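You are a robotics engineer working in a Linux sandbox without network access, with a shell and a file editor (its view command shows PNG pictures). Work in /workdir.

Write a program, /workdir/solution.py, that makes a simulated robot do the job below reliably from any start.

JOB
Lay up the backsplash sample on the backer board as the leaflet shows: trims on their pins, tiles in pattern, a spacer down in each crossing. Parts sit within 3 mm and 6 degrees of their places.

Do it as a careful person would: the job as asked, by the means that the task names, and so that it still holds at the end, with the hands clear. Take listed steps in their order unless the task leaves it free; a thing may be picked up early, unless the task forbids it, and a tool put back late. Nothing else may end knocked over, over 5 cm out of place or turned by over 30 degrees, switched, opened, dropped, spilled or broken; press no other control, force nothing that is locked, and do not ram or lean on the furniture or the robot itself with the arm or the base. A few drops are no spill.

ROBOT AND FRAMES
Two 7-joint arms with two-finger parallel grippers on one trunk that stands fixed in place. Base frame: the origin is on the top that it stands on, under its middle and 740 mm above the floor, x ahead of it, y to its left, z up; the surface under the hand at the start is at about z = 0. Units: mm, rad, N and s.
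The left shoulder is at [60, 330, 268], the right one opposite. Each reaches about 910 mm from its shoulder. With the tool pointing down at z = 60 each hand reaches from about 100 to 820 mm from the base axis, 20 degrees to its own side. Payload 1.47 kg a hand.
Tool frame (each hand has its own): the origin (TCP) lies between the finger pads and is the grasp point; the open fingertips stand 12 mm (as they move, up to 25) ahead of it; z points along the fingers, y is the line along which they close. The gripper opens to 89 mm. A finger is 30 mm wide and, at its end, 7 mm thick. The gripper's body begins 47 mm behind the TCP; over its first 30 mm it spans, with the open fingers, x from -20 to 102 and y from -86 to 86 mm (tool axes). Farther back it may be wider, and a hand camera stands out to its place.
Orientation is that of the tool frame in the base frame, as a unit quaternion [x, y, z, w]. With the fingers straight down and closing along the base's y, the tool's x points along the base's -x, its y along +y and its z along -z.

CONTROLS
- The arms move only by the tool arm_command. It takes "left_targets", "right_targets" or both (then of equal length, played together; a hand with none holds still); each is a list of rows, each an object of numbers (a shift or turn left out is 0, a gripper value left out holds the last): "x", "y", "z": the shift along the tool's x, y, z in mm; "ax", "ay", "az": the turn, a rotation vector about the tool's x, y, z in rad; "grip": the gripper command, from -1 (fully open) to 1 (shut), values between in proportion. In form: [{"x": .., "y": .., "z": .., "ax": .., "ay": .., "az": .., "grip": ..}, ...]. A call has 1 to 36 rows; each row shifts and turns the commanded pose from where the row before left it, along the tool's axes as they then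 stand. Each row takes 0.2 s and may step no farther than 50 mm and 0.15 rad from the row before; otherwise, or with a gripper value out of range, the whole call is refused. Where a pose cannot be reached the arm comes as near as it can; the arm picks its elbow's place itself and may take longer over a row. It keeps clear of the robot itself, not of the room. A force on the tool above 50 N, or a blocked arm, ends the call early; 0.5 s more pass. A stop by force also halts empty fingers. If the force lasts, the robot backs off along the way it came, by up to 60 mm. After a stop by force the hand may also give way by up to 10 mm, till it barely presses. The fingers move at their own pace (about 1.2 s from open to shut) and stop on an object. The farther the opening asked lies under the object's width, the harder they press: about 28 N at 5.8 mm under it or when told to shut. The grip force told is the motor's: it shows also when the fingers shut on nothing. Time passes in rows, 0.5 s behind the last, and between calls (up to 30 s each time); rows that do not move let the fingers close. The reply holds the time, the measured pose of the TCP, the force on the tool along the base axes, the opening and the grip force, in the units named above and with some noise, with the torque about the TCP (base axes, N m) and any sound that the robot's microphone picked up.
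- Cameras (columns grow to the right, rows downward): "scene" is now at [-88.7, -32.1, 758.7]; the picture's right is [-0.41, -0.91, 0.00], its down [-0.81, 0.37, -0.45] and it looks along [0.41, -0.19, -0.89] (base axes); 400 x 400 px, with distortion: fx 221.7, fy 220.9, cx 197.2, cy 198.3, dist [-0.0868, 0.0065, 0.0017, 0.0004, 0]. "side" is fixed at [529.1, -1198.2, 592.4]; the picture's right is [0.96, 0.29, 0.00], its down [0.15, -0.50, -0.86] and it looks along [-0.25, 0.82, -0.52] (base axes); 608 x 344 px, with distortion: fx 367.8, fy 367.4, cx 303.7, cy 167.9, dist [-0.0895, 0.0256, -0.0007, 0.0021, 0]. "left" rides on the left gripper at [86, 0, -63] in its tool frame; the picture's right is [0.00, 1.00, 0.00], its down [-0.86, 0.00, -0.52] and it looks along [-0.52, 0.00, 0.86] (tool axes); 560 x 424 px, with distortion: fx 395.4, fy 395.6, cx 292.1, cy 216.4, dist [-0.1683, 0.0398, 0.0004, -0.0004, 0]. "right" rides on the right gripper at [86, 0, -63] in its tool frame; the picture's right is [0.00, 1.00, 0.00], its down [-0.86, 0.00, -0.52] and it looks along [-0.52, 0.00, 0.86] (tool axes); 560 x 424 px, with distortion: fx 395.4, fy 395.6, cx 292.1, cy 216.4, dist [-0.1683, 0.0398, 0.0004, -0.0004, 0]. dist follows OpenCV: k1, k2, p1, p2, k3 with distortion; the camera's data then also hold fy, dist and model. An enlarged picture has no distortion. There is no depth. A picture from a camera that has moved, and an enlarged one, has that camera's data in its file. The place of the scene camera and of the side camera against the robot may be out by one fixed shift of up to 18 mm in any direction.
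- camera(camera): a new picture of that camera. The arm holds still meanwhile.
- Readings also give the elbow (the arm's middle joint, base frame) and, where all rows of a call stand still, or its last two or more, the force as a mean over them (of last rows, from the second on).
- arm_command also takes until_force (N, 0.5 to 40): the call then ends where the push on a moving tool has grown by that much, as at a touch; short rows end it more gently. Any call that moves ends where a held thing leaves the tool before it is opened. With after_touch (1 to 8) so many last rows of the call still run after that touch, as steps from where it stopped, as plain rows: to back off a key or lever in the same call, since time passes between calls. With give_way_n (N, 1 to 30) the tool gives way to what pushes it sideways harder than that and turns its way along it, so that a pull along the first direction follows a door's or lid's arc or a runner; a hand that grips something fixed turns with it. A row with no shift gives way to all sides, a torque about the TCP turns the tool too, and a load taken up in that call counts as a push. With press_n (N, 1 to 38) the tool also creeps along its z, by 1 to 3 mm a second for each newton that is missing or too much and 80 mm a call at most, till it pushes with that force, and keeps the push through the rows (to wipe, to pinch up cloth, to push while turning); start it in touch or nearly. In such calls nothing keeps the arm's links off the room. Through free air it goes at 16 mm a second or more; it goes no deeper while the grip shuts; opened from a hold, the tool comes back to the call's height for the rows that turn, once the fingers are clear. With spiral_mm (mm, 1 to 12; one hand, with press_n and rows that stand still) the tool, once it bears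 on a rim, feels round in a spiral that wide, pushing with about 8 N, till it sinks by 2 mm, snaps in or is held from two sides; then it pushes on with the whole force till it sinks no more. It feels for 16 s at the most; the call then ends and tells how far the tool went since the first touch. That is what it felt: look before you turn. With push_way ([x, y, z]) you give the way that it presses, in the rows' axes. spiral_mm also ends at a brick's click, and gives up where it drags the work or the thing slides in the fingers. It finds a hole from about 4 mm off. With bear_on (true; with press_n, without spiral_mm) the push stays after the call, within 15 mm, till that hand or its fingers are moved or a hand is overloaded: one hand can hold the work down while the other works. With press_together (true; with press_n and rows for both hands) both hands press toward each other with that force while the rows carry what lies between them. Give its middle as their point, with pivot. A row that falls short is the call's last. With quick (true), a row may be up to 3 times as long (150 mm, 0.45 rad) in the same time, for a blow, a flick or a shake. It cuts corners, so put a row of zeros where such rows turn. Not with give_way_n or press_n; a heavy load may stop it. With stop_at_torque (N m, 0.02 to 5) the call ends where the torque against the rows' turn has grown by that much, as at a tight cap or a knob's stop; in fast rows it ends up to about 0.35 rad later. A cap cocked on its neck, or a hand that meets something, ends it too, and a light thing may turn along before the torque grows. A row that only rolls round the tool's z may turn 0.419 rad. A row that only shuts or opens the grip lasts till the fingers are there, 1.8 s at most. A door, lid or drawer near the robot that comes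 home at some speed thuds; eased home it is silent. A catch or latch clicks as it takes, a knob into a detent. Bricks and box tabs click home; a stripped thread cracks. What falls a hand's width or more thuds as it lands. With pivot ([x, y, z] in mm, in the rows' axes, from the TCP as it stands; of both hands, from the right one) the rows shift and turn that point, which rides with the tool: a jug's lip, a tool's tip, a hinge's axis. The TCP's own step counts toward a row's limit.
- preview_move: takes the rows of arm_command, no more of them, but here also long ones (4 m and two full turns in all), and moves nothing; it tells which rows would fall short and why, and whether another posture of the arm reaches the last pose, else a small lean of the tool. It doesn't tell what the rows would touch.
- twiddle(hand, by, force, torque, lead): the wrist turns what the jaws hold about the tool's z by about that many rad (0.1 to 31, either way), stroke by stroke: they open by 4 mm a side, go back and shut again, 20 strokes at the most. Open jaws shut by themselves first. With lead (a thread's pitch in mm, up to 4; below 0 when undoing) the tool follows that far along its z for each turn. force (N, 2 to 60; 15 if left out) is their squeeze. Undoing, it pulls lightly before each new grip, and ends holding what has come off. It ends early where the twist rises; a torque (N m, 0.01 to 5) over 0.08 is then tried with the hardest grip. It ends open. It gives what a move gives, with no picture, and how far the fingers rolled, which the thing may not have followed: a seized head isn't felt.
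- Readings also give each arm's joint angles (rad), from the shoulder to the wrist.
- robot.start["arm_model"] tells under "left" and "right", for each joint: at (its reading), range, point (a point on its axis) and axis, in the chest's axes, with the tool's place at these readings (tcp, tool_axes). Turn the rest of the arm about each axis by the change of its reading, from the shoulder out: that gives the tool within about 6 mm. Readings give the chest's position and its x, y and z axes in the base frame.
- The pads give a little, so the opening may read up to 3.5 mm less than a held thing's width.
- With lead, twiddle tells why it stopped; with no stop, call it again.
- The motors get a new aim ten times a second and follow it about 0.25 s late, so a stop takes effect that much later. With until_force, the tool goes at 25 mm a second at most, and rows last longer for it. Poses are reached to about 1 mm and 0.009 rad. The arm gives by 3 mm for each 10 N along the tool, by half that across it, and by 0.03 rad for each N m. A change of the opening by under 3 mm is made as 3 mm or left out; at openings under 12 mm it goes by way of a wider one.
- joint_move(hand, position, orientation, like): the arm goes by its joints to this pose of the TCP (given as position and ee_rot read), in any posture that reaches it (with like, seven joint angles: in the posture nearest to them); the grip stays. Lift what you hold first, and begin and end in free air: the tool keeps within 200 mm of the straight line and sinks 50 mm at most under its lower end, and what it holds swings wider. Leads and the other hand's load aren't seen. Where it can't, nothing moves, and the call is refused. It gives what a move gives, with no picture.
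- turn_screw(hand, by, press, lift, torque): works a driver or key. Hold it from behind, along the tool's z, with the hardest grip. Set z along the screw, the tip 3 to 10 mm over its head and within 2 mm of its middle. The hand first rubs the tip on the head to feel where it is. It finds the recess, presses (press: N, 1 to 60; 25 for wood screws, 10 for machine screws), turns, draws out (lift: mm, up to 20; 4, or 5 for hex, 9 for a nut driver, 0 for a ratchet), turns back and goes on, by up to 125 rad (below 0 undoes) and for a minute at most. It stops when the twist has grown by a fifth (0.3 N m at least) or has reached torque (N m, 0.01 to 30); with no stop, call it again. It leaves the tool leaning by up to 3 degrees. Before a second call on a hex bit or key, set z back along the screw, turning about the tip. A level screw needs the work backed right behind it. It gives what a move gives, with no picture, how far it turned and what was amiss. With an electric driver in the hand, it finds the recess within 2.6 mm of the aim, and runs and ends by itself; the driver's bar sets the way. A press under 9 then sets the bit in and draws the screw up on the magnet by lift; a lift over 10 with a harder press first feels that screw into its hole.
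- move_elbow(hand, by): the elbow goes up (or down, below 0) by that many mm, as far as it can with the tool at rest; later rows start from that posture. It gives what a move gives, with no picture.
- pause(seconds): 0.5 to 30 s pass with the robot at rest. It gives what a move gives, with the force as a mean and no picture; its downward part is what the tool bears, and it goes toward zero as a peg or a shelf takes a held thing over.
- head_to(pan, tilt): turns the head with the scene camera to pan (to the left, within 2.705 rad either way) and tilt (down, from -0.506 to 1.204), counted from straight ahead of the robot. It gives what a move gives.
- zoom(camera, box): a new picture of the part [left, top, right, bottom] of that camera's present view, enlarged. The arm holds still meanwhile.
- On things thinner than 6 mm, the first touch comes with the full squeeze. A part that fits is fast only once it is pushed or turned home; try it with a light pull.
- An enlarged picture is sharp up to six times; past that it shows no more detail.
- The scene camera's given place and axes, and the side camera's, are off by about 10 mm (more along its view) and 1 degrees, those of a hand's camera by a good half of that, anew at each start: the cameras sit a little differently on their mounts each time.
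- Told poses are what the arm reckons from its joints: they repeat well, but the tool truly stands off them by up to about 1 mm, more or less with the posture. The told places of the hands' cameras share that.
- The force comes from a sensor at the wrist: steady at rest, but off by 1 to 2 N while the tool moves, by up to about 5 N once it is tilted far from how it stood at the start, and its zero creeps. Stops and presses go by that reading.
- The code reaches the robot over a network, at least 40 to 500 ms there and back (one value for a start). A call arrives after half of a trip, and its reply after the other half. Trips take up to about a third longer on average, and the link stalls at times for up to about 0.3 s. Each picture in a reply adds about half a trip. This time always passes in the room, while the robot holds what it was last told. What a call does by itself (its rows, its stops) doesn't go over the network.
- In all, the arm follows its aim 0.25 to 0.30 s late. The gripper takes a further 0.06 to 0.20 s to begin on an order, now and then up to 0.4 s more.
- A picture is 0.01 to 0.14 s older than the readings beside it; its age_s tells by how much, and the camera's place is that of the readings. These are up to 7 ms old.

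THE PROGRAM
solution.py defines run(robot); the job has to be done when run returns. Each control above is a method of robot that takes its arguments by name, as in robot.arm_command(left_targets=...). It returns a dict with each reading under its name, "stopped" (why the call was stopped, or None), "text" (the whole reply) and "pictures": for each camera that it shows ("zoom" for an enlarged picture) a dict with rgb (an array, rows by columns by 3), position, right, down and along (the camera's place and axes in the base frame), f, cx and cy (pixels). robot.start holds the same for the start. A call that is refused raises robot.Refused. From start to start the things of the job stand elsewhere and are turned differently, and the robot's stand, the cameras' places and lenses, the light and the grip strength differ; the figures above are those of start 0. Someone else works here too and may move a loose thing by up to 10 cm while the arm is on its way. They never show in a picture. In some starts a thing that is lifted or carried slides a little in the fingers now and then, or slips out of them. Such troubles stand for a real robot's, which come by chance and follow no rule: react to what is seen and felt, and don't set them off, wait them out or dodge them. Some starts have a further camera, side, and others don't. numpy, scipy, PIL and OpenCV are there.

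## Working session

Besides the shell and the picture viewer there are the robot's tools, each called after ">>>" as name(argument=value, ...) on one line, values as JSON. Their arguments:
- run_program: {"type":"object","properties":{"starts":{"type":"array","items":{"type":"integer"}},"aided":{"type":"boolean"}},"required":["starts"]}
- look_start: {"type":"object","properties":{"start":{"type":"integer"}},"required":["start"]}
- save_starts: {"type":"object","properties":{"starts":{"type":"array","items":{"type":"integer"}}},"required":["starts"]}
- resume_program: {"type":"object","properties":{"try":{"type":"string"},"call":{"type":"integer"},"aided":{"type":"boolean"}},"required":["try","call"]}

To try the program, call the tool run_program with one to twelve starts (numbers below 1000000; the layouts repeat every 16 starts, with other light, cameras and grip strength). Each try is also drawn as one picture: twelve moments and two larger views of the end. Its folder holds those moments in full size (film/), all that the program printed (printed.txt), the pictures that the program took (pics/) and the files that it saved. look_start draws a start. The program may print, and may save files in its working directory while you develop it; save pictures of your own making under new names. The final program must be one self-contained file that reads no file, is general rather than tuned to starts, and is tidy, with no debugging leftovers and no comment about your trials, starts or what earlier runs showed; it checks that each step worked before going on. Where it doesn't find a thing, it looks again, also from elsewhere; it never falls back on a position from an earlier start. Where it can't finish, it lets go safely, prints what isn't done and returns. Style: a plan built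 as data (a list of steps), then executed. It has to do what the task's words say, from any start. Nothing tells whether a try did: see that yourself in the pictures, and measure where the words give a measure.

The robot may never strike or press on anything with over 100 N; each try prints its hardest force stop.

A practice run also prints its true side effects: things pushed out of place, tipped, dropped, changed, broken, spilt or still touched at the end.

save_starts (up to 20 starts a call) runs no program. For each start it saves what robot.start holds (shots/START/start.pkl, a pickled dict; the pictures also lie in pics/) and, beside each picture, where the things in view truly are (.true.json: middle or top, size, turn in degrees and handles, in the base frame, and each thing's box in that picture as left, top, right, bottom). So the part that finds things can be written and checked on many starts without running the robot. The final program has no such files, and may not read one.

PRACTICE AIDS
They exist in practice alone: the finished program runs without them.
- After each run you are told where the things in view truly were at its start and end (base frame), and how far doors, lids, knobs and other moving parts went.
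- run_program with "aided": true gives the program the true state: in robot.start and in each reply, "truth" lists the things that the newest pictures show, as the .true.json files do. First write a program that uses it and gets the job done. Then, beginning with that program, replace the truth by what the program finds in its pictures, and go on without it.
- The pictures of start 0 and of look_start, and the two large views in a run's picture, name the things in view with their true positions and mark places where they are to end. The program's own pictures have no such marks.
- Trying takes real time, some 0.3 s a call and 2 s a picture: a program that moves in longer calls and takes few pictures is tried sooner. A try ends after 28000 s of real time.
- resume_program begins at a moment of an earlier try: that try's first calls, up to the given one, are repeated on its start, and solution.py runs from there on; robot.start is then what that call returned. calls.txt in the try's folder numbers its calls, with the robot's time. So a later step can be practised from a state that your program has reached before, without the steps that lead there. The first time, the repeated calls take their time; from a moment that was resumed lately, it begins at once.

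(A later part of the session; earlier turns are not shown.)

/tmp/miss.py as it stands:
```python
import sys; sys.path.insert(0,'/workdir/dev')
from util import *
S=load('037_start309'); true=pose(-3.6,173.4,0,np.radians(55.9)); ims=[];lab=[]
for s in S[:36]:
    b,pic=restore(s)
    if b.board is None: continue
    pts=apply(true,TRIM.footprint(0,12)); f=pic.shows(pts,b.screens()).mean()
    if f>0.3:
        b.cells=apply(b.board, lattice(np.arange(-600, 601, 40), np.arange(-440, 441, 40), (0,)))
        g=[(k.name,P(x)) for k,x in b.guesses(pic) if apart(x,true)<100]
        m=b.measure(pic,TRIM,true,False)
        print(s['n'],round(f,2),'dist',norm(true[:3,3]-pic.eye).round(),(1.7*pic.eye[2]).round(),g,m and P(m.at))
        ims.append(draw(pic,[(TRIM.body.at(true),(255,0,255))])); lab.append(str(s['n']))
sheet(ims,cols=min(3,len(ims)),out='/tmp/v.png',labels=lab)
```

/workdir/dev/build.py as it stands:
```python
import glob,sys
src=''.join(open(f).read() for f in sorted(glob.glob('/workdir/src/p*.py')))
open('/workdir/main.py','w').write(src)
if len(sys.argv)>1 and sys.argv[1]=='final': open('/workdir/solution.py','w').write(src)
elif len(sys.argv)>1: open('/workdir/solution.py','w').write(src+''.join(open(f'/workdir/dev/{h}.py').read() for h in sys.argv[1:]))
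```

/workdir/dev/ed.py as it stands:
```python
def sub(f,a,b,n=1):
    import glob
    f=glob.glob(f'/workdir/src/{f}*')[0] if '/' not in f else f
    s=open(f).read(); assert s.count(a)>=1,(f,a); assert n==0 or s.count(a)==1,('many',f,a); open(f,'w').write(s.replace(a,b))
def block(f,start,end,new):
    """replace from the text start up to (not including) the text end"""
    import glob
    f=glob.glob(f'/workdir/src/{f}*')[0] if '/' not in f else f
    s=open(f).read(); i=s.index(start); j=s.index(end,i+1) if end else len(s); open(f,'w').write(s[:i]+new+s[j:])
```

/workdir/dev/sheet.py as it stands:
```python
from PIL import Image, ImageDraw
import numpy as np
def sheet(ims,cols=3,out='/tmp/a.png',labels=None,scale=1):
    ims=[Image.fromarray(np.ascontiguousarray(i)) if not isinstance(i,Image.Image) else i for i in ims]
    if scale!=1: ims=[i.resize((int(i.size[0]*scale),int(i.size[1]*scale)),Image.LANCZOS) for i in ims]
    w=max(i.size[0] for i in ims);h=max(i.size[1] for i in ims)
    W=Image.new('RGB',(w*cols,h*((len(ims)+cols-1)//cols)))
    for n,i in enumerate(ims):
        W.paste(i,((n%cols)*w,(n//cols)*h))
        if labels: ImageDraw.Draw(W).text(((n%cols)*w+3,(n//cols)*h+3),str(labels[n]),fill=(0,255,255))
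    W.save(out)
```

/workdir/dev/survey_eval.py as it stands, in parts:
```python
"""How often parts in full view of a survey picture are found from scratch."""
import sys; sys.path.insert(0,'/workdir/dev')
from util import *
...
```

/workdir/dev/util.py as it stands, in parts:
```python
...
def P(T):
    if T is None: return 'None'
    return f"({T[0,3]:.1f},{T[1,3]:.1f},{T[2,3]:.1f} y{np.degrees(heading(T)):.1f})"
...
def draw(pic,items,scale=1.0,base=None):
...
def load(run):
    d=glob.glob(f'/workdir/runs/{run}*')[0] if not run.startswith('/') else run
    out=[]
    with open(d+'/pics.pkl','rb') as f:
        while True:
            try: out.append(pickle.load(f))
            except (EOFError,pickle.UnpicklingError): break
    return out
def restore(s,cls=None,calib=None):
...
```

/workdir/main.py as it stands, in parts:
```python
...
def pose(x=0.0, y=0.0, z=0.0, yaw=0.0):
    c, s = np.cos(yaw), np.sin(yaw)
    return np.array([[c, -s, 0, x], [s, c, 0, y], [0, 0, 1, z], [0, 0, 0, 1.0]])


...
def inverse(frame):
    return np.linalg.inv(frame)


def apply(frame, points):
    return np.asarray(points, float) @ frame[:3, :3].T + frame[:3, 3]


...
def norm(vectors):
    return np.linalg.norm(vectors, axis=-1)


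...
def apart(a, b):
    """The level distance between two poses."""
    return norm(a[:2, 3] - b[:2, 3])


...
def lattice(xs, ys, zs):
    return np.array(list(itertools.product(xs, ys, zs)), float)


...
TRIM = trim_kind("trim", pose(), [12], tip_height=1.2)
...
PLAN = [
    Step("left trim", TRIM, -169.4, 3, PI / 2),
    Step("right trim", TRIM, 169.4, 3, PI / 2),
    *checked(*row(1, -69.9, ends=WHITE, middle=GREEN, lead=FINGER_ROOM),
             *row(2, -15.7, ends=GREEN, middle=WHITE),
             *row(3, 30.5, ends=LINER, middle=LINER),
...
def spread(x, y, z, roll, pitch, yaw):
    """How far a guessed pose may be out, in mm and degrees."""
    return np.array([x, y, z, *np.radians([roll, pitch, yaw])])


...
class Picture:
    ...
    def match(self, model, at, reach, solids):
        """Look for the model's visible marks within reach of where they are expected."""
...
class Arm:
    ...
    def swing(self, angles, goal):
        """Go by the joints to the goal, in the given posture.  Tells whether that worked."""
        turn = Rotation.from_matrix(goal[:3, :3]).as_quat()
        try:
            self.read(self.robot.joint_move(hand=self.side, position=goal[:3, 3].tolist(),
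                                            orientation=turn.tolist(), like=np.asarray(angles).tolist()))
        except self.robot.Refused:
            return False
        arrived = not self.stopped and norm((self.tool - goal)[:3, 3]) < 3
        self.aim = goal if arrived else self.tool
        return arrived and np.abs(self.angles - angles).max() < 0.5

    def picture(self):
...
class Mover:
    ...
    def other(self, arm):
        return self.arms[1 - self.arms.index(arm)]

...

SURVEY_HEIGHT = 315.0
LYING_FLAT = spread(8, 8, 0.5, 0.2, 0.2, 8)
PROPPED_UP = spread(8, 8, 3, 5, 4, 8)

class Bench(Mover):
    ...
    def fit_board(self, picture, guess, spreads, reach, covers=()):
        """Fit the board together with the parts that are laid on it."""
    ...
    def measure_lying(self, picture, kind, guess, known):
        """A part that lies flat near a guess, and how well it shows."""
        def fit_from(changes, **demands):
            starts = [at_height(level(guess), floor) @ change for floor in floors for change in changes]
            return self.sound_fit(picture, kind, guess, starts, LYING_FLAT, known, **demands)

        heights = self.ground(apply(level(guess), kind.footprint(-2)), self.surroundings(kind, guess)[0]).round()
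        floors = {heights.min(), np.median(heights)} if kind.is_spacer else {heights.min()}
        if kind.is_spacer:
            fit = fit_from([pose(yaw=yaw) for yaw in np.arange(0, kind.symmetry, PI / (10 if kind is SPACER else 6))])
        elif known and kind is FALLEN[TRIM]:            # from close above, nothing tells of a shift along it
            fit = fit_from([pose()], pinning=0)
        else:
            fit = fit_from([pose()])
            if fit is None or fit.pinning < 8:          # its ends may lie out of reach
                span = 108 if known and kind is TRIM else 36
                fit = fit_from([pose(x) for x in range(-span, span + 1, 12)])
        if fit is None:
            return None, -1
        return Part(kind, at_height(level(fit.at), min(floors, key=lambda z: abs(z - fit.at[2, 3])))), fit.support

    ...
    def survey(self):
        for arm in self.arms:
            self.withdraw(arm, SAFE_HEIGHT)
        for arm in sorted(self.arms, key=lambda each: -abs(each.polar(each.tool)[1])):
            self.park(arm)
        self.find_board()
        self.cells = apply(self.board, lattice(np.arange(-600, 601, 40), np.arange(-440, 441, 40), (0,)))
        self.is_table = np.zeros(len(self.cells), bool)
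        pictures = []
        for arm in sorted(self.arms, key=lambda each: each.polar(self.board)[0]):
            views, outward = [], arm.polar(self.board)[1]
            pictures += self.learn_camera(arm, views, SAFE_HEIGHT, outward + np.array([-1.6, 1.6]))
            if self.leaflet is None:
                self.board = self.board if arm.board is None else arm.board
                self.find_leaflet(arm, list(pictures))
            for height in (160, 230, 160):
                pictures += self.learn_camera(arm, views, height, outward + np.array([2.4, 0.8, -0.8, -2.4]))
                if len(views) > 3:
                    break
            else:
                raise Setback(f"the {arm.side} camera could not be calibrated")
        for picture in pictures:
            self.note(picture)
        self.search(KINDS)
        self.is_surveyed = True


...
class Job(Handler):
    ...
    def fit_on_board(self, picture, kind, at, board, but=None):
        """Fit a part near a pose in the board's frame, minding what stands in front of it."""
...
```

```bash
cd /workdir && export OMP_NUM_THREADS=1 && python3 - <<'EOF'
import sys; sys.path.insert(0,'/workdir/dev')
from ed import *
sub('p6','''            if fit is None or fit.pinning < 8:          # its ends may lie out of reach
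                span = 108 if known and kind is TRIM else 36
                fit = fit_from([pose(x) for x in range(-span, span + 1, 12)])
''','''            if fit is None or fit.pinning < 8:          # its ends or sides may lie out of reach
                span = 108 if known and kind is TRIM else 36
                fit = fit_from([pose(y=-9), pose(y=9), *(pose(x) for x in range(-span, span + 1, 12))])
''')
sub('p6','''        self.cells = apply(self.board, lattice(np.arange(-600, 601, 40), np.arange(-440, 441, 40), (0,)))
''','''        cells = apply(self.board, lattice(np.arange(-600, 601, 40), np.arange(-440, 441, 40), (0,)))
        self.cells = cells[np.min([norm(cells[:, :2] - arm.base) for arm in self.arms], axis=0) < REACH]
''')
sub('p6','''SURVEY_HEIGHT = 315.0
''','''SURVEY_HEIGHT = 315.0
REACH = 910.0               # parts are looked for up to this far from the arms' bases
''')
EOF
python3 dev/build.py; python3 dev/survey_eval.py 037 036; ls /tmp/noted.pkl && python3 dev/note_eval.py odd;  python3 /tmp/miss.py
```

```text
green tile {'ok': 156, 'odd': 0, 'miss': 2}
white tile {'ok': 196, 'odd': 0, 'miss': 3}
blue liner {'ok': 121, 'odd': 0, 'miss': 4}
trim {'ok': 33, 'odd': 0, 'miss': 0}
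spacer {'ok': 562, 'odd': 3, 'miss': 0}
miss [('white', '313', 2), ('blue ', '315', 3), ('blue ', '315', 4), ('blue ', '315', 10), ('blue ', '315', 16), ('white', '316', 2), ('white', '316', 10), ('green', '318', 3), ('green', '319', 2)]
ghost [('trim', '309', 16, '(-3.3,171.3,0.0 y56.0)'), ('fallen trim', '309', 19, '(1049.6,-414.1,0.0 y-179.8)'), ('fallen spacer', '323', 18, '(482.2,-292.2,0.0 y88.0)')]
/tmp/noted.pkl
cpu [0.63 1.39 2.38]
[]
flat 21 err [0.7 1.5 1.7] tilted []
odd 201#163:e3.4,9/15,d355 207#42:e1.7,10/18,d379 207#53:e2.2,10/18,d381 of 48
missed 2 [('205', 119, 318), ('205', 148, 356)]
ghost 0 []
lostwanted 0 []
16 1.0 dist 516.0 654.0 [('trim', '(3.9,164.0,-2.0 y54.7)')] (-3.4,171.3,0.0 y56.0)
28 0.34 dist 745.0 659.0 [] None
29 1.0 dist 517.0 655.0 [('trim', '(5.0,165.5,-2.0 y54.7)')] (-3.8,171.3,0.0 y56.0)
32 0.38 dist 604.0 655.0 [] None
36 1.0 dist 422.0 649.0 [('trim', '(-0.6,170.1,-2.0 y54.7)')] (-3.6,173.1,0.0 y56.3)
```

```bash
cd /workdir && V=1 W=260 dev/L 037_start326 97 150 | cut -c1-260 | head -40; echo; V=1 W=260 dev/L 037_start323 55 80 | cut -c1-260 | head -12; echo;  V=1 W=260 dev/L 037_start325 1025 1040 | cut -c1-260 | tail -6
```

```text
[ 98.0 c52] . joint r 0 (303.7,-422.8,315.3 y90.3) w 88.8 F [-0.1, 0.2, -0.5] dq 0.00 
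[ 98.0 c52] enter 250 routes -> right cost -12.0 (304.1,-423.6,315.0 y90.0)
[ 98.0 c53] picture #16 right
[ 98.0 c53] measure ODD #16 fallen trim (374.4,-673.6,0.0 y10.9)
[ 98.0 c53] note #16 green:3 white:5 blue :3 trim:1 space:5
[ 102.2 c54] . joint r 0 (430.1,137.4,315.7 y149.9) w 88.8 F [0.1, 0.4, -0.6] dq 0.04 
[ 102.2 c54] enter 250 routes -> right cost -11.7 (429.1,138.9,315.0 y150.0)
[ 102.2 c55] picture #17 right
[ 102.2 c55] note #17 green:4 white:5 blue :3 trim:1 space:6
[ 102.2 c55] survey 
 green tile (375.6,194.9,0.0 y88.3) from 379
 green tile (223.3,107.9,0.0 y93.1) from 438
 white tile (106.3,-78.2,0.0 y79.0) from 428
 white tile (307.5,70.9,0.0 y87.5) from 398
 white tile (293.1,241.0,0.0 y93.0) from 508
 blue liner (296.7,-488.3,0.0 y71.1) from 407
 spacer (223.2,-447.9,0.0 y27.0) from 402
 spacer (466.5,7.8,0.0 y-4.0) from 431
 spacer (468.3,-132.9,0.0 y4.8) from 226
 green tile (488.7,97.7,0.0 y166.3) from 409
 blue liner (463.5,-498.8,0.0 y143.7) from 439
 blue liner (371.6,-462.1,0.0 y86.2) from 403
 spacer (423.4,-416.8,0.0 y41.6) from 403
 spacer (464.4,-280.0,0.0 y10.3) from 275
 white tile (180.4,-546.4,0.0 y13.6) from 450
 white tile (10.2,135.1,0.0 y102.3) from 536
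 fallen trim (374.4,-673.6,0.0 y10.9) from 510
 trim (358.8,-606.8,0.0 y2.5) from 467
 green tile (444.0,203.5,0.0 y90.7) from 388
 spacer (507.3,230.9,0.0 y79.6) from 409 [cpu 13.05]
[ 105.9 c56] . arm_c r 1 (429.4,138.9,315.5 y149.9) w 27.5 F [0.2, 0.3, -0.5] 
[ 107.3 c57] . joint r 0 (367.4,61.1,370.4 y149.8) w 27.5 F [0.1, 0.4, 0.1] dq 0.00 
[ 109.8 c58] . joint r 0 (541.4,-287.7,228.1 y76.5) w 27.5 F [0.0, 0.3, -0.3] dq 0.28 
[ 111.9 c59] . joint r 0 (363.8,-605.8,99.5 y2.6) w 27.5 F [0.1, 0.3, -0.4] dq 0.57 
[ 111.9 c59] travel FAILED right (363.8,-606.6,100.0 y2.5) [-0.74 0.01 0. 2.43 0. 0.69 -0.78]
[ 117.2 c60] . joint r 0 (354.0,-606.9,100.2 y-177.3) w 27.5 F [0.0, 0.5, -0.1] dq 0.56 
[ 117.2 c60] travel FAILED right (353.9,-607.0,100.0 y-177.5) [-0.75 -0.01 -0. 2.46 0. 0.69 2.34]
[ 121.6 c61] . joint r 0 (363.7,-606.5,100.4 y2.6) w 27.5 F [0.1, 0.3, -0.2] dq 0.52 
[ 121.6 c61] travel FAILED right (363.8,-606.6,100.0 y2.5) [-0.74 0.01 0. 2.43 0. 0.69 -0.78]
[ 126.1 c62] . joint r 0 (353.9,-606.8,100.1 y-177.4) w 27.5 F [0.2, 0.4, -0.4] dq 0.51 

[ 55.8 c31] . joint r 0 (319.1,-541.2,391.9 y-92.8) w 88.7 F [0.1, 0.1, 0.3] dq 0.02 
[ 58.6 c32] . joint r 0 (25.6,-728.6,400.4 y-94.9) w 88.7 F [0.1, -0.1, -0.1] dq 0.07 
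[ 61.5 c33] . joint l 0 (380.7,613.9,386.3 y0.1) w 88.7 F [-0.3, 0.1, 0.0] dq 0.02 
[ 63.5 c34] . joint l 0 (503.8,233.8,369.2 y-95.3) w 88.7 F [-0.4, 0.2, 0.1] dq 0.09 
[ 65.7 c35] . joint l 0 (257.4,-108.2,350.3 y169.8) w 88.7 F [-0.5, 0.4, 0.2] dq 0.53 
[ 65.7 c35] travel FAILED left (258.3,-107.9,350.0 y169.8) [ 1.14 0.01 0. 1.68 0. 1.45 -2.17]
[ 68.0 c36] . joint l 0 (325.5,-244.7,348.7 y-121.5) w 88.7 F [0.0, 0.0, -0.6] dq 0.05 
[ 68.0 c36] enter 233 routes -> left cost -9.5 (326.6,-244.6,350.0 y-121.4)
[ 68.0 c37] picture #10 left
[ 68.0 c37] fit_board #10 hits 528/528 pin153 d [-2.74 -2.09 7.64 -0.45 0.08 0.53]
[ 68.0 c37] calibrate left [ 0.4 2.24 -7.35 -0.08 -0.36 -0.25] board (314.7,-189.6,0.0 y-90.4) res [0.06]
[ 72.8 c38] . joint l 0 (395.1,-175.9,350.0 y10.2) w 88.7 F [-0.3, 0.2, 0.3] dq 0.01 

[1030.8 c776] note #169 green:0 white:0 blue :0 trim:0 space:0
[1030.8 c776] doubtful_steps DOUBT [] [cpu 2.70]
[1033.9 c777] . joint r 0 (348.7,42.7,369.9 y90.0) w 88.8 F [-0.2, 0.6, -0.5] dq 0.99 
[1033.9 c777] travel FAILED right (25.2,-728.5,400.0 y-95.0) [-1.66 -0.24 0. 1.8 0. 1.58 -0. ]
[1036.0 c778] . joint r 0 (487.9,-415.8,386.4 y7.6 tilt-0.6,0.3) w 88.8 F [-0.7, 0.4, -0.4] dq 0.01 
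[1038.2 c779] . joint r 0 (162.3,-716.1,400.3 y-75.0) w 88.8 F [-0.4, 0.1, -0.6] dq 0.03 
```

```bash
cd /workdir && cat runs/03[067]*/log.txt | grep -a "joint" | awk '{for(i=1;i<=NF;i++) if($i=="dq" && $(i+1)>0.3) print}' | sed 's/ w .* q / q /' | cut -c1-150 | head -50; cat runs/03[067]*/log.txt | grep -ac "joint"
```

```text
[ 128.5 c59]    . joint r 0 (529.7,-309.8,233.3 y71.0) q [0.44, -0.0, -0.39, 2.03, -0.01, 1.11, -1.19] dq 0.36  
[  65.8 c33]    . joint l 0 (182.7,-129.8,350.0 y168.7) q [0.8, -0.0, 0.51, 1.7, -0.0, 1.45, -2.03] dq 0.51  
[  54.6 c32]    . joint l 0 (517.4,173.7,371.8 y-83.5) q [-0.11, 0.03, 0.45, 1.59, -0.02, 1.52, -1.12] dq 0.47  
[ 989.7 c801]    . joint r 0 (463.0,-438.5,99.9 y-87.9) q [0.09, 0.03, -0.36, 2.41, 0.02, 0.7, 1.25] dq 0.35  
[ 176.0 c94]    . joint r 0 (514.5,-362.3,187.0 y29.9) q [-0.33, -0.0, 0.26, 2.17, 0.01, 0.98, -0.6] dq 0.31  
[  21.1 c13]    . joint l 0 (517.0,217.7,369.9 y-108.1) q [0.65, -0.02, -0.41, 1.65, 0.0, 1.5, -1.64] dq 0.41  
[  29.3 c16]    . joint l 0 (412.8,626.5,396.8 y-6.4) q [-0.26, -0.04, -0.42, 1.59, -0.02, 1.58, -0.8] dq 0.44  
[  62.2 c34]    . joint l 0 (521.3,222.4,370.8 y-97.5) q [-0.17, -0.0, 0.4, 1.63, 0.0, 1.51, -1.47] dq 0.42  
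[ 553.2 c387]    . joint r 0 (-49.8,-714.0,759.7 y154.0 tilt-41.4,-9.4) q [-2.57, -0.85, 0.42, 2.22, 3.07, 0.76, -1.24] dq 3.08  
[  29.6 c14]    . joint l 0 (496.3,170.9,370.0 y-108.4) q [0.7, -0.04, -0.34, 1.68, -0.02, 1.5, -1.53] dq 0.41  
[ 830.2 c497]    . joint r 0 (396.9,1.5,350.8 y90.0) q [0.41, -0.02, 0.36, 1.71, 0.0, 1.45, -0.8] dq 0.37  
[1017.3 c594]    . joint r 0 (533.4,-303.1,349.9 y60.2) q [-0.3, -0.01, 0.35, 1.7, 0.01, 1.45, -1.0] dq 0.35  
[2475.5 c1323]    . joint r 0 (396.8,1.7,349.7 y90.0) q [0.44, -0.02, 0.34, 1.71, 0.0, 1.45, -0.8] dq 0.34  
[  25.1 c13]    . joint l 0 (533.5,449.2,350.3 y60.0) q [0.06, 0.04, -0.32, 1.65, 0.01, 1.46, 0.79] dq 0.32  
[  61.5 c35]    . joint l 0 (516.6,173.8,371.7 y-83.8) q [-0.1, 0.03, 0.44, 1.6, -0.02, 1.52, -1.12] dq 0.45  
[ 829.8 c665]    . joint r 0 (459.0,-366.5,100.0 y44.9) q [-0.41, -0.02, 0.32, 2.47, 0.01, 0.7, -0.88] dq 0.32  
[  27.3 c13]    . joint l 0 (502.9,183.9,370.0 y-108.3) q [0.69, -0.03, -0.36, 1.66, -0.01, 1.51, -1.56] dq 0.41  
[  61.0 c31]    . joint l 0 (516.8,175.9,372.0 y-83.5) q [-0.11, 0.02, 0.45, 1.6, -0.01, 1.51, -1.12] dq 0.46  
[ 136.3 c63]    . joint r 0 (118.3,147.2,315.0 y-90.1) q [0.88, 0.0, 0.57, 1.78, -0.01, 1.35, 3.03] dq 0.57  
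[ 137.9 c64]    . joint r 0 (118.6,147.6,315.0 y-60.1) q [0.88, 0.0, 0.58, 1.79, -0.01, 1.35, 2.5] dq 0.57  
[ 966.3 c721]    . joint r 0 (471.7,-265.2,99.8 y76.4) q [-0.25, 0.03, 0.4, 2.41, -0.02, 0.7, -1.17] dq 0.41  
[  26.0 c14]    . joint l 0 (521.1,213.1,371.4 y-108.4) q [0.66, 0.0, -0.41, 1.62, 0.0, 1.51, -1.65] dq 0.41  
[  59.6 c34]    . joint l 0 (118.8,-144.2,349.8 y166.0) q [0.91, 0.0, 0.54, 1.69, -0.0, 1.45, -1.94] dq 0.54  
[ 460.9 c331]    . joint l 0 (512.3,445.8,388.8 y2.5 tilt2.5,0.9) q [-0.11, -0.01, -0.12, 1.59, -0.05, 1.57, -0.18] dq 0.31  
[ 470.7 c335]    . joint r 0 (318.4,74.2,370.0 y88.9) q [0.64, 0.02, 0.36, 1.61, -0.01, 1.51, -0.55] dq 0.37  
[  30.1 c14]    . joint l 0 (516.3,208.4,370.6 y-108.4) q [0.66, -0.01, -0.4, 1.64, -0.0, 1.51, -1.63] dq 0.41  
[  64.0 c32]    . joint l 0 (517.6,173.7,371.5 y-83.7) q [-0.12, 0.03, 0.46, 1.6, -0.02, 1.51, -1.12] dq 0.47  
[ 179.4 c87]    . joint r 0 (336.3,-623.8,99.9 y180.0) q [-1.12, -0.01, 0.31, 2.46, 0.0, 0.69, 2.32] dq 0.31  
[   8.5 c4]    . joint l 0 (444.6,589.0,377.7 y-42.6 tilt0.0,2.7) q [-0.44, -0.03, -0.12, 1.64, -0.05, 1.54, -1.31] dq 0.35  
[  65.7 c35]    . joint l 0 (257.4,-108.2,350.3 y169.8) q [0.62, 0.01, 0.54, 1.68, -0.0, 1.45, -2.17] dq 0.53  
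[1033.9 c777]    . joint r 0 (348.7,42.7,369.9 y90.0) q [0.72, -0.01, 0.19, 1.65, 0.0, 1.51, -0.66] dq 0.99  
[ 111.9 c59]    . joint r 0 (363.8,-605.8,99.5 y2.6) q [-0.17, 0.02, -0.57, 2.44, 0.01, 0.7, -0.79] dq 0.57  
[ 117.2 c60]    . joint r 0 (354.0,-606.9,100.2 y-177.3) q [-0.2, -0.01, -0.56, 2.46, -0.01, 0.69, 2.34] dq 0.56  
[ 121.6 c61]    . joint r 0 (363.7,-606.5,100.4 y2.6) q [-0.22, 0.01, -0.52, 2.44, 0.0, 0.69, -0.79] dq 0.52  
[ 126.1 c62]    . joint r 0 (353.9,-606.8,100.1 y-177.4) q [-0.24, -0.01, -0.52, 2.46, -0.01, 0.69, 2.35] dq 0.51  
[  21.2 c12]    . joint l 0 (503.2,176.2,370.2 y-108.4 tilt0.1,0.5) q [0.69, -0.02, -0.34, 1.66, -0.02, 1.5, -1.55] dq 0.41  
2911
```

```bash
cd /workdir && export OMP_NUM_THREADS=1 && python3 - <<'EOF'
import sys; sys.path.insert(0,'/workdir/dev')
from ed import *
sub('p4','''        return arrived and np.abs(self.angles - angles).max() < 0.5
''','''        # With the upper arm upright, the first and the third joint may stand in for each other.
        return arrived and np.abs(np.delete(self.angles - angles, (0, 2))).max() < 0.5
''')
EOF
python3 dev/build.py; W=200 dev/L 037_start321 140 190 | grep -v fit_board | cut -c1-200 | head -30;  W=200 dev/L 037_start321 735 870 | grep -v "fit_board\|NONE" | cut -c1-220 | head -40
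```

```text
[ 147.5 c69] enter 48 routes -> right cost 2.4 (314.2,-580.1,100.0 y5.7) (314.2,-580.1,26.8 y5.7) (314.2,-580.1,71.8 y5.7) (320.4,-20.8,71.8 y-0.4) (320.4,-20.8,53.8 y-0.4) (320.4,-20.8,38.8 y-0.4)
[ 147.5 c70] picture #20 right
[ 147.5 c70] measure ODD #20 blue liner (358.8,-672.3,1.6 y168.8 tilt-5.1,-1.9)
[ 147.5 c70] measure ODD #20 fallen trim (342.1,-622.5,0.0 y179.9)
[ 147.5 c70] note wanted (308.5,-580.8,0.0 y5.6) #20 green:4 white:5 blue :3 trim:1 space:6
[ 149.9 c72] enter 24 routes -> right cost 2.4 (313.5,-580.3,100.0 y5.6) (313.5,-580.3,26.8 y5.6) (313.5,-580.3,71.8 y5.6) (320.4,-20.8,71.8 y-0.4) (320.4,-20.8,53.8 y-0.4) (320.4,-20.8,38.8 y-0.4)
[ 151.3 c74] picture #21 right
[ 151.3 c74] note wanted (308.6,-581.1,0.0 y5.7) #21 green:4 white:5 blue :3 trim:1 space:6
[ 154.7 c75] feel_down by 28.0 short -0.1
[ 156.8 c76] pick_up trim (308.6,-581.1,0.0 y5.7) hold (5.0,0.0,26.7 y0.0) w 16.1
[ 168.9 c80] picture #22 right
[ 168.9 c80] in_hand #22 hold (5.7,0.1,28.1 y0.1) 84/88 pin27
[ 168.9 c80] line_up goal (320.6,-21.0,40.6 y-0.0) from (319.7,-20.4,53.5 y-0.5)
[ 172.5 c82] feel_down by 15.0 short 1.6
[ 175.1 c85] picture #23 right
[ 175.1 c85] gauge #23 trim (-169.7,3.0,12.0 y90.0) 178/178 pin58
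[ 175.1 c85] finish ----- left trim
[ 175.1 c85] lay ===== left trim: (-169.7,3.0,12.0 y90.0) misfit 0.32 [cpu 1.73]
[ 179.4 c88] enter 24 routes -> right cost 2.3 (337.1,-622.5,100.0 y179.9) (337.1,-622.5,33.4 y179.9) (337.1,-622.5,78.4 y179.9) (340.7,-245.4,78.4 y89.6) (352.0,-245.5,56.4 y89.6 tilt45.0,0.0) (352.0
[ 179.4 c89] picture #24 right
[ 179.4 c89] SETBACK the fallen trim is not where it was
[ 188.1 c92] enter 250 routes -> right cost -12.0 (372.1,-78.8,170.0 y90.0)
[ 188.1 c93] picture #25 right
[ 188.1 c93] note #25 green:4 white:5 blue :3 trim:1 space:6
[ 751.6 c488] enter 32 routes -> left cost 2.3 (194.3,291.5,100.0 y11.3) (194.3,291.5,24.1 y11.3) (194.3,291.5,69.1 y11.3) (367.0,172.9,69.1 y-0.4) (367.0,172.9,39.1 y-0.4) (367.0,172.9,24.1 y-0.4)
[ 751.6 c489] picture #116 left
[ 751.6 c489] note wanted (176.8,289.2,0.0 y11.7) #116 green:1 white:1 blue :0 trim:0 space:6
[ 751.6 c489] SETBACK a white tile lies otherwise than it seemed
[ 759.1 c491] enter 250 routes -> left cost -12.0 (335.2,-188.0,170.0 y-30.0)
[ 759.1 c492] picture #117 left
[ 759.1 c492] note #117 green:1 white:1 blue :0 trim:0 space:6
[ 761.6 c493] enter 247 routes -> left cost -11.8 (296.8,-264.7,170.0 y-30.0)
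[ 761.6 c494] picture #118 left
[ 761.6 c494] note #118 green:1 white:1 blue :0 trim:0 space:6
[ 766.4 c495] enter 250 routes -> left cost -12.0 (254.5,-149.7,170.0 y180.0)
[ 766.4 c496] picture #119 left
[ 766.4 c496] note #119 green:1 white:1 blue :0 trim:0 space:6
[ 766.4 c496] doubtful_steps DOUBT [] [cpu 2.24]
[ 766.4 c496] move_aside -> False [cpu 74.02]
[ 801.0 c499] enter 101 routes -> left cost 4.8 (182.3,290.3,97.9 y-168.3 tilt0.0,-34.4) (182.3,290.3,37.9 y-168.3 tilt0.0,-34.4) (199.2,265.5,37.9 y-168.3 tilt0.0,-34.4)
[ 801.0 c500] picture #120 left
[ 801.0 c500] note wanted (176.9,289.7,0.0 y11.8) #120 green:1 white:1 blue :0 trim:0 space:6
[ 802.7 c502] enter 101 routes -> left cost 4.8 (182.5,290.9,97.9 y-168.2 tilt0.0,-34.4) (182.5,290.9,37.9 y-168.2 tilt0.0,-34.4) (199.3,266.1,37.9 y-168.2 tilt0.0,-34.4)
[ 802.7 c502] drag white tile [24.69 17.04] (182.5,290.9,37.9 y-168.2 tilt0.0,-34.4)
[ 805.5 c504] feel_down by 12.0 short 7.8
[ 809.5 c507] picture #121 left
[ 809.5 c507] note wanted (190.8,267.2,0.0 y10.1) #121 green:1 white:1 blue :0 trim:0 space:6
[ 809.5 c507] drag_clear -> True [cpu 1.52]
[ 845.9 c510] enter 32 routes -> left cost 0.9 (190.8,267.2,100.0 y10.1) (190.8,267.2,24.1 y10.1) (190.8,267.2,69.1 y10.1) (311.5,133.5,69.1 y-45.4) (311.5,133.5,39.1 y-45.4) (311.5,133.5,24.1 y-45.4)
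[ 845.9 c511] picture #122 left
[ 845.9 c511] note wanted (191.1,266.9,0.0 y10.0) #122 green:1 white:1 blue :0 trim:0 space:6
[ 847.6 c513] enter 32 routes -> left cost 0.9 (191.1,266.9,100.0 y10.0) (191.1,266.9,24.1 y10.0) (191.1,266.9,69.1 y10.0) (311.5,133.5,69.1 y-45.4) (311.5,133.5,39.1 y-45.4) (311.5,133.5,24.1 y-45.4)
[ 849.0 c515] picture #123 left
[ 849.0 c515] note wanted (191.1,267.0,0.0 y10.0) #123 green:1 white:1 blue :0 trim:0 space:6
[ 852.4 c516] feel_down by 28.0 short 0.9
[ 854.3 c517] pick_up white tile (191.1,267.0,0.0 y10.0) hold (-0.0,0.0,25.1 y0.0) w 49.9
[ 863.0 c520] feel_down by 19.0 short 5.0
[ 865.1 c522] move_aside -> True [cpu 36.35]
```

```bash
cd /workdir && V=1 W=200 dev/L 037_start309 850 900 | grep -v "fit_board" | cut -c1-200 | head -50; grep -a "SETBACK" runs/037_start309/log.txt; W=200 dev/L 037_start309 1000 1200 | grep -v "fit_board\|NONE" | grep "SETB\|=====\|drag\|feel_down\|gauge\|DOUBT" | cut -c1-200 | head -30
```

```text
[ 851.1 c514] . arm_c l 1 (422.4,-48.9,39.2 y-178.7) w 34.0 F [-0.1, 0.2, -0.5] 
[ 852.3 c515] . arm_c l 1 (423.4,-49.1,39.2 y-178.7) w 38.5 F [-0.1, 0.3, 0.0] 
[ 853.3 c516] . arm_c l 1 (422.7,-48.4,62.5 y-178.7) w 38.5 F [0.1, 0.5, 0.0] 
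[ 853.3 c517] picture #117 left
[ 853.3 c517] gauge #117 blue liner (-0.8,42.5,12.0 y0.0) 85/96 pin16
[ 854.9 c518] . arm_c l 2 (424.4,-87.5,60.1 y-178.7) w 14.4 F [0.0, 0.4, -0.1] 
[ 854.9 c519] enter 10 routes -> left cost 0.0 (424.2,-87.1,60.5 y-178.8) (424.2,-87.1,40.5 y-178.8) (423.9,-73.1,40.5 y-178.8)
[ 857.4 c520] . arm_c l 7 (424.8,-87.4,40.6 y-178.7) w 14.4 F [0.0, 0.1, 0.3] {'until_force': 5} 
[ 857.4 c520] feel_down by 20.0 short 0.1
[ 859.2 c521] . arm_c l 5 (424.8,-73.4,40.4 y-178.7) w 14.1 F [0.0, 0.2, 0.1] {'until_force': 6} 
[ 859.2 c522] picture #118 left
[ 859.2 c522] gauge #118 blue liner (-0.7,35.4,12.0 y-0.1) 48/50 pin11
[ 861.0 c523] . arm_c l 3 (424.2,-69.4,40.8 y-178.7) w 14.1 F [0.2, 0.0, 0.1] {'until_force': 6} 
[ 861.0 c524] picture #119 left
[ 861.0 c524] gauge #119 blue liner (-0.7,31.2,12.0 y0.1) 48/50 pin10
[ 862.5 c525] . arm_c l 1 (424.1,-68.3,40.4 y-178.7) w 14.1 F [0.0, 0.0, 0.0] {'until_force': 6} 
[ 862.5 c526] picture #120 left
[ 862.5 c526] gauge #120 blue liner (-0.7,30.2,12.0 y0.1) 46/49 pin10
[ 864.2 c527] . arm_c l 2 (423.5,-71.0,75.5 y-178.6) w 14.4 F [-0.1, 0.2, 0.0] 
[ 865.4 c528] . arm_c l 2 (439.6,-37.6,78.1 y-178.1) w 14.4 F [-0.4, 0.1, 0.0] 
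[ 865.4 c528] enter 6 routes -> left cost 0.0 (439.1,-37.1,78.0 y-178.1)
[ 865.4 c529] picture #121 left
[ 865.4 c529] gauge #121 blue liner (-1.2,29.3,12.0 y0.8) 11/44 pin1
[ 867.5 c530] . arm_c l 1 (424.5,-36.6,78.3 y-177.5) w 0.0 F [0.0, 0.4, 0.1] 
[ 867.5 c531] enter 120 routes -> left cost 0.0 (424.3,-36.4,78.6 y-177.3) (424.3,-36.4,48.6 y-177.3) (422.9,-37.9,48.6 y-177.3)
[ 867.5 c531] drag blue liner [1.44 1.49] (424.3,-36.4,48.6 y-177.3)
[ 868.7 c532] . arm_c l 1 (425.3,-37.0,52.9 y-177.5) w 0.0 F [-0.1, 0.3, 0.4] 
[ 870.4 c533] . arm_c l 5 (424.8,-36.7,45.4 y-177.5) w 0.0 F [-0.3, 0.2, 0.4] {'until_force': 3} STOP stopped in row 5 (left hand): the force on the tool changed by as much as was asked; the commanded
[ 870.4 c533] feel_down by 12.0 short 4.8
[ 872.4 c534] . arm_c l 6 (424.9,-37.1,45.4 y-177.5) w 0.0 F [-0.4, 2.3, 4.1] {'press_n': 4} 
[ 873.5 c535] . arm_c l 1 (422.7,-38.1,76.4 y-177.5) w 0.0 F [-0.2, 0.7, -0.1] 
[ 874.6 c536] . arm_c l 1 (439.8,-37.3,78.3 y-178.2) w 0.0 F [0.1, -0.1, 0.2] 
[ 874.6 c536] enter 6 routes -> left cost 0.0 (439.1,-37.1,78.0 y-178.1)
[ 874.6 c537] picture #122 left
[ 874.6 c537] SETBACK the blue liner does not lie where it was put
[ 876.1 c538] . arm_c l 1 (439.5,-37.1,99.8 y-178.2) w 0.0 F [0.2, 0.4, 0.2] 
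[ 878.4 c539] . arm_c l 1 (439.9,-37.4,100.2 y-178.2) w 88.8 F [-0.1, 0.1, 0.2] 
[ 884.6 c540] . joint l 0 (425.1,53.7,170.8 y90.1) w 88.8 F [-0.1, 0.1, 0.3] dq 0.17 
[ 884.6 c540] enter 250 routes -> left cost -12.0 (424.8,53.9,170.0 y90.0)
[ 884.6 c541] picture #123 left
[ 884.6 c541] measure ODD #123 fallen spacer (185.6,-67.9,0.0 y-122.6)
[ 884.6 c541] measure ODD #123 fallen spacer (446.0,-172.0,0.0 y126.0)
[ 884.6 c541] measure ODD #123 blue liner (423.3,-39.8,12.0 y-178.6)
[ 884.6 c541] note #123 green:1 white:2 blue :1 trim:0 space:6 [cpu 1.07]
[ 888.0 c542] . arm_c l 4 (533.8,90.3,170.1 y59.9) w 88.8 F [0.1, 0.4, 0.4] 
[ 888.0 c542] enter 250 routes -> left cost -12.0 (533.3,90.2,170.0 y60.0)
[ 888.0 c543] picture #124 left
[ 888.0 c543] note #124 green:1 white:2 blue :1 trim:0 space:6
[ 888.0 c543] doubtful_steps DOUBT [] [cpu 1.93]
[ 891.3 c544] . joint l 0 (407.2,-38.2,78.2 y1.8) w 88.8 F [0.0, 0.4, 0.0] dq 0.05 
[ 202.7 c95] SETBACK no trim can be brought to its place
[ 874.6 c537] SETBACK the blue liner does not lie where it was put
[1012.7 c631] SETBACK the white tile is not where it was
[1002.0 c626] drag white tile [ 97.26 -23.27] (892.3,-225.0,36.8 y-19.0 tilt0.0,-43.0)
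[1005.1 c628] feel_down by 12.0 short 8.3
[1012.7 c631] SETBACK the white tile is not where it was
[1031.9 c641] doubtful_steps DOUBT [] [cpu 2.41]
[1040.3 c647] drag white tile [139.74 -54.53] (814.1,-215.2,38.5 y-19.4 tilt0.0,-20.1)
[1043.5 c649] feel_down by 12.0 short 6.6
[1052.5 c652] drag_clear -> True [cpu 1.34]
[1062.6 c660] feel_down by 28.0 short 0.9
[1081.8 c670] feel_down by 15.0 short 3.3
[1086.0 c675] gauge #152 white tile (108.1,86.9,12.0 y0.2) 106/107 pin36
[1090.1 c678] feel_down by 20.0 short -0.1
[1091.9 c680] gauge #153 white tile (106.9,79.7,12.0 y0.2) 62/65 pin17
[1093.6 c682] gauge #154 white tile (107.6,77.5,12.0 y0.1) 63/65 pin17
[1095.1 c684] gauge #155 white tile (107.7,76.5,12.0 y0.1) 64/65 pin17
[1098.0 c687] gauge #156 white tile (107.8,77.0,12.0 y0.4) 79/79 pin19
[1098.0 c687] lay ===== right white tile of row 4: (107.8,77.0,12.0 y0.4) misfit 0.50 [cpu 2.66]
[1105.5 c693] drag green tile [140.48 52.6 ] (818.5,-90.9,38.5 y14.9 tilt-0.0,-20.1)
[1108.8 c695] feel_down by 12.0 short 6.6
[1117.6 c698] drag_clear -> True [cpu 1.17]
[1126.7 c706] feel_down by 28.0 short 1.0
[1142.6 c715] feel_down by 15.0 short 3.1
[1145.9 c719] gauge #163 green tile (-0.3,86.9,12.0 y-0.5) 103/107 pin33
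[1151.2 c723] feel_down by 20.0 short 0.6
[1153.0 c725] gauge #164 green tile (0.7,81.0,12.0 y0.2) 57/64 pin16
[1154.6 c727] gauge #165 green tile (-0.1,77.3,12.0 y0.2) 63/64 pin17
[1156.1 c729] gauge #166 green tile (-0.2,76.6,12.0 y0.2) 62/64 pin16
[1159.0 c732] gauge #167 green tile (0.2,76.4,12.0 y0.5) 17/46 pin1
[1159.0 c732] lay ===== middle green tile of row 4: (0.2,76.4,12.0 y0.5) misfit 0.49 [cpu 2.10]
[1175.1 c742] doubtful_steps DOUBT [] [cpu 3.17]
[1189.3 c751] feel_down by 28.0 short 0.7
```

```bash
cd /workdir && export OMP_NUM_THREADS=1 && cat > /tmp/g.py <<'EOF'
import sys; sys.path.insert(0,'/workdir/dev')
from util import *
S={s['n']:s for s in load('037_start309')}; ims=[];lab=[]
for n,nm in ((121,'middle blue liner of row 3'),(122,'middle blue liner of row 3'),(167,'middle green tile of row 4')):
    b,pic=restore(S[n]); step=[t for t in PLAN if t.name==nm][0]
    part=min(b.loose,key=lambda p:apart(p.at,b.board@step.place))
    f=b.fit_board(pic, pic.arm.board, spread(1.2, 1.2, 0.8, 0.25, 0.25, 0.4), 3.5)
    board=f.at; fit=b.fit_on_board(pic,part.kind,inverse(b.board)@part.at,board)
    print(n,'board',f.hits,f.match.in_view,f.pinning,'part',fit.hits,fit.match.in_view,fit.pinning,P(inverse(board)@fit.at))
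    im=draw(pic,[(f,(255,0,0)),(fit,(255,0,255))],1.15); ims.append(im); lab.append(str(n))
cv2.imwrite('/tmp/v.png',np.hstack(ims)[...,::-1])
EOF
python3 /tmp/g.py
```

```text
121 board 341 383 88 part 48 75 13 (-1.2,29.3,12.0 y0.8)
122 board 373 421 104 part 52 70 2 (-4.4,30.9,12.0 y0.2)
167 board 292 339 99 part 62 79 19 (0.2,76.4,12.0 y0.5)
```

View /tmp/v.png

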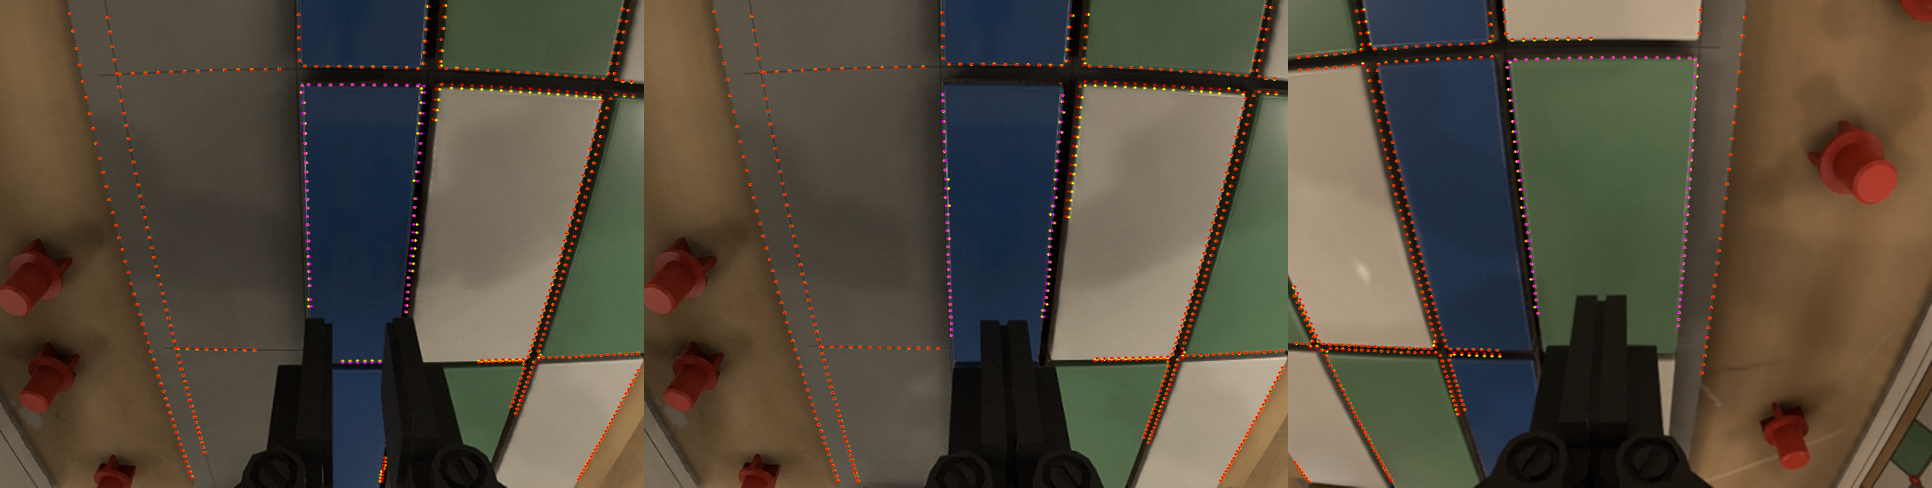

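```bash
cd /workdir && cp -r src /tmp/src_038 && python3 dev/build.py hook job && cat > dev/R <<'EOF'
#!/bin/bash
# R prefix : short report of a batch
cd /workdir
for r in runs/$1_*; do echo "== $r $(grep -ac 'c[0-9]*\] drag ' $r/log.txt) drags"; grep -a "SETBACK\|DOUBT.*'\|PREVIEW\|FAILED\|move_aside -> T\|REFUSED\|REFOUND\|Traceback\|INJECT" $r/log.txt | cut -c1-${W:-130} | head -${N:-16}; grep -a "=====" $r/log.txt | sed 's/.*misfit //; s/ .*//' | tr '\n' ' '; echo; done
EOF
chmod +x dev/R
```

```text
(no output)
```

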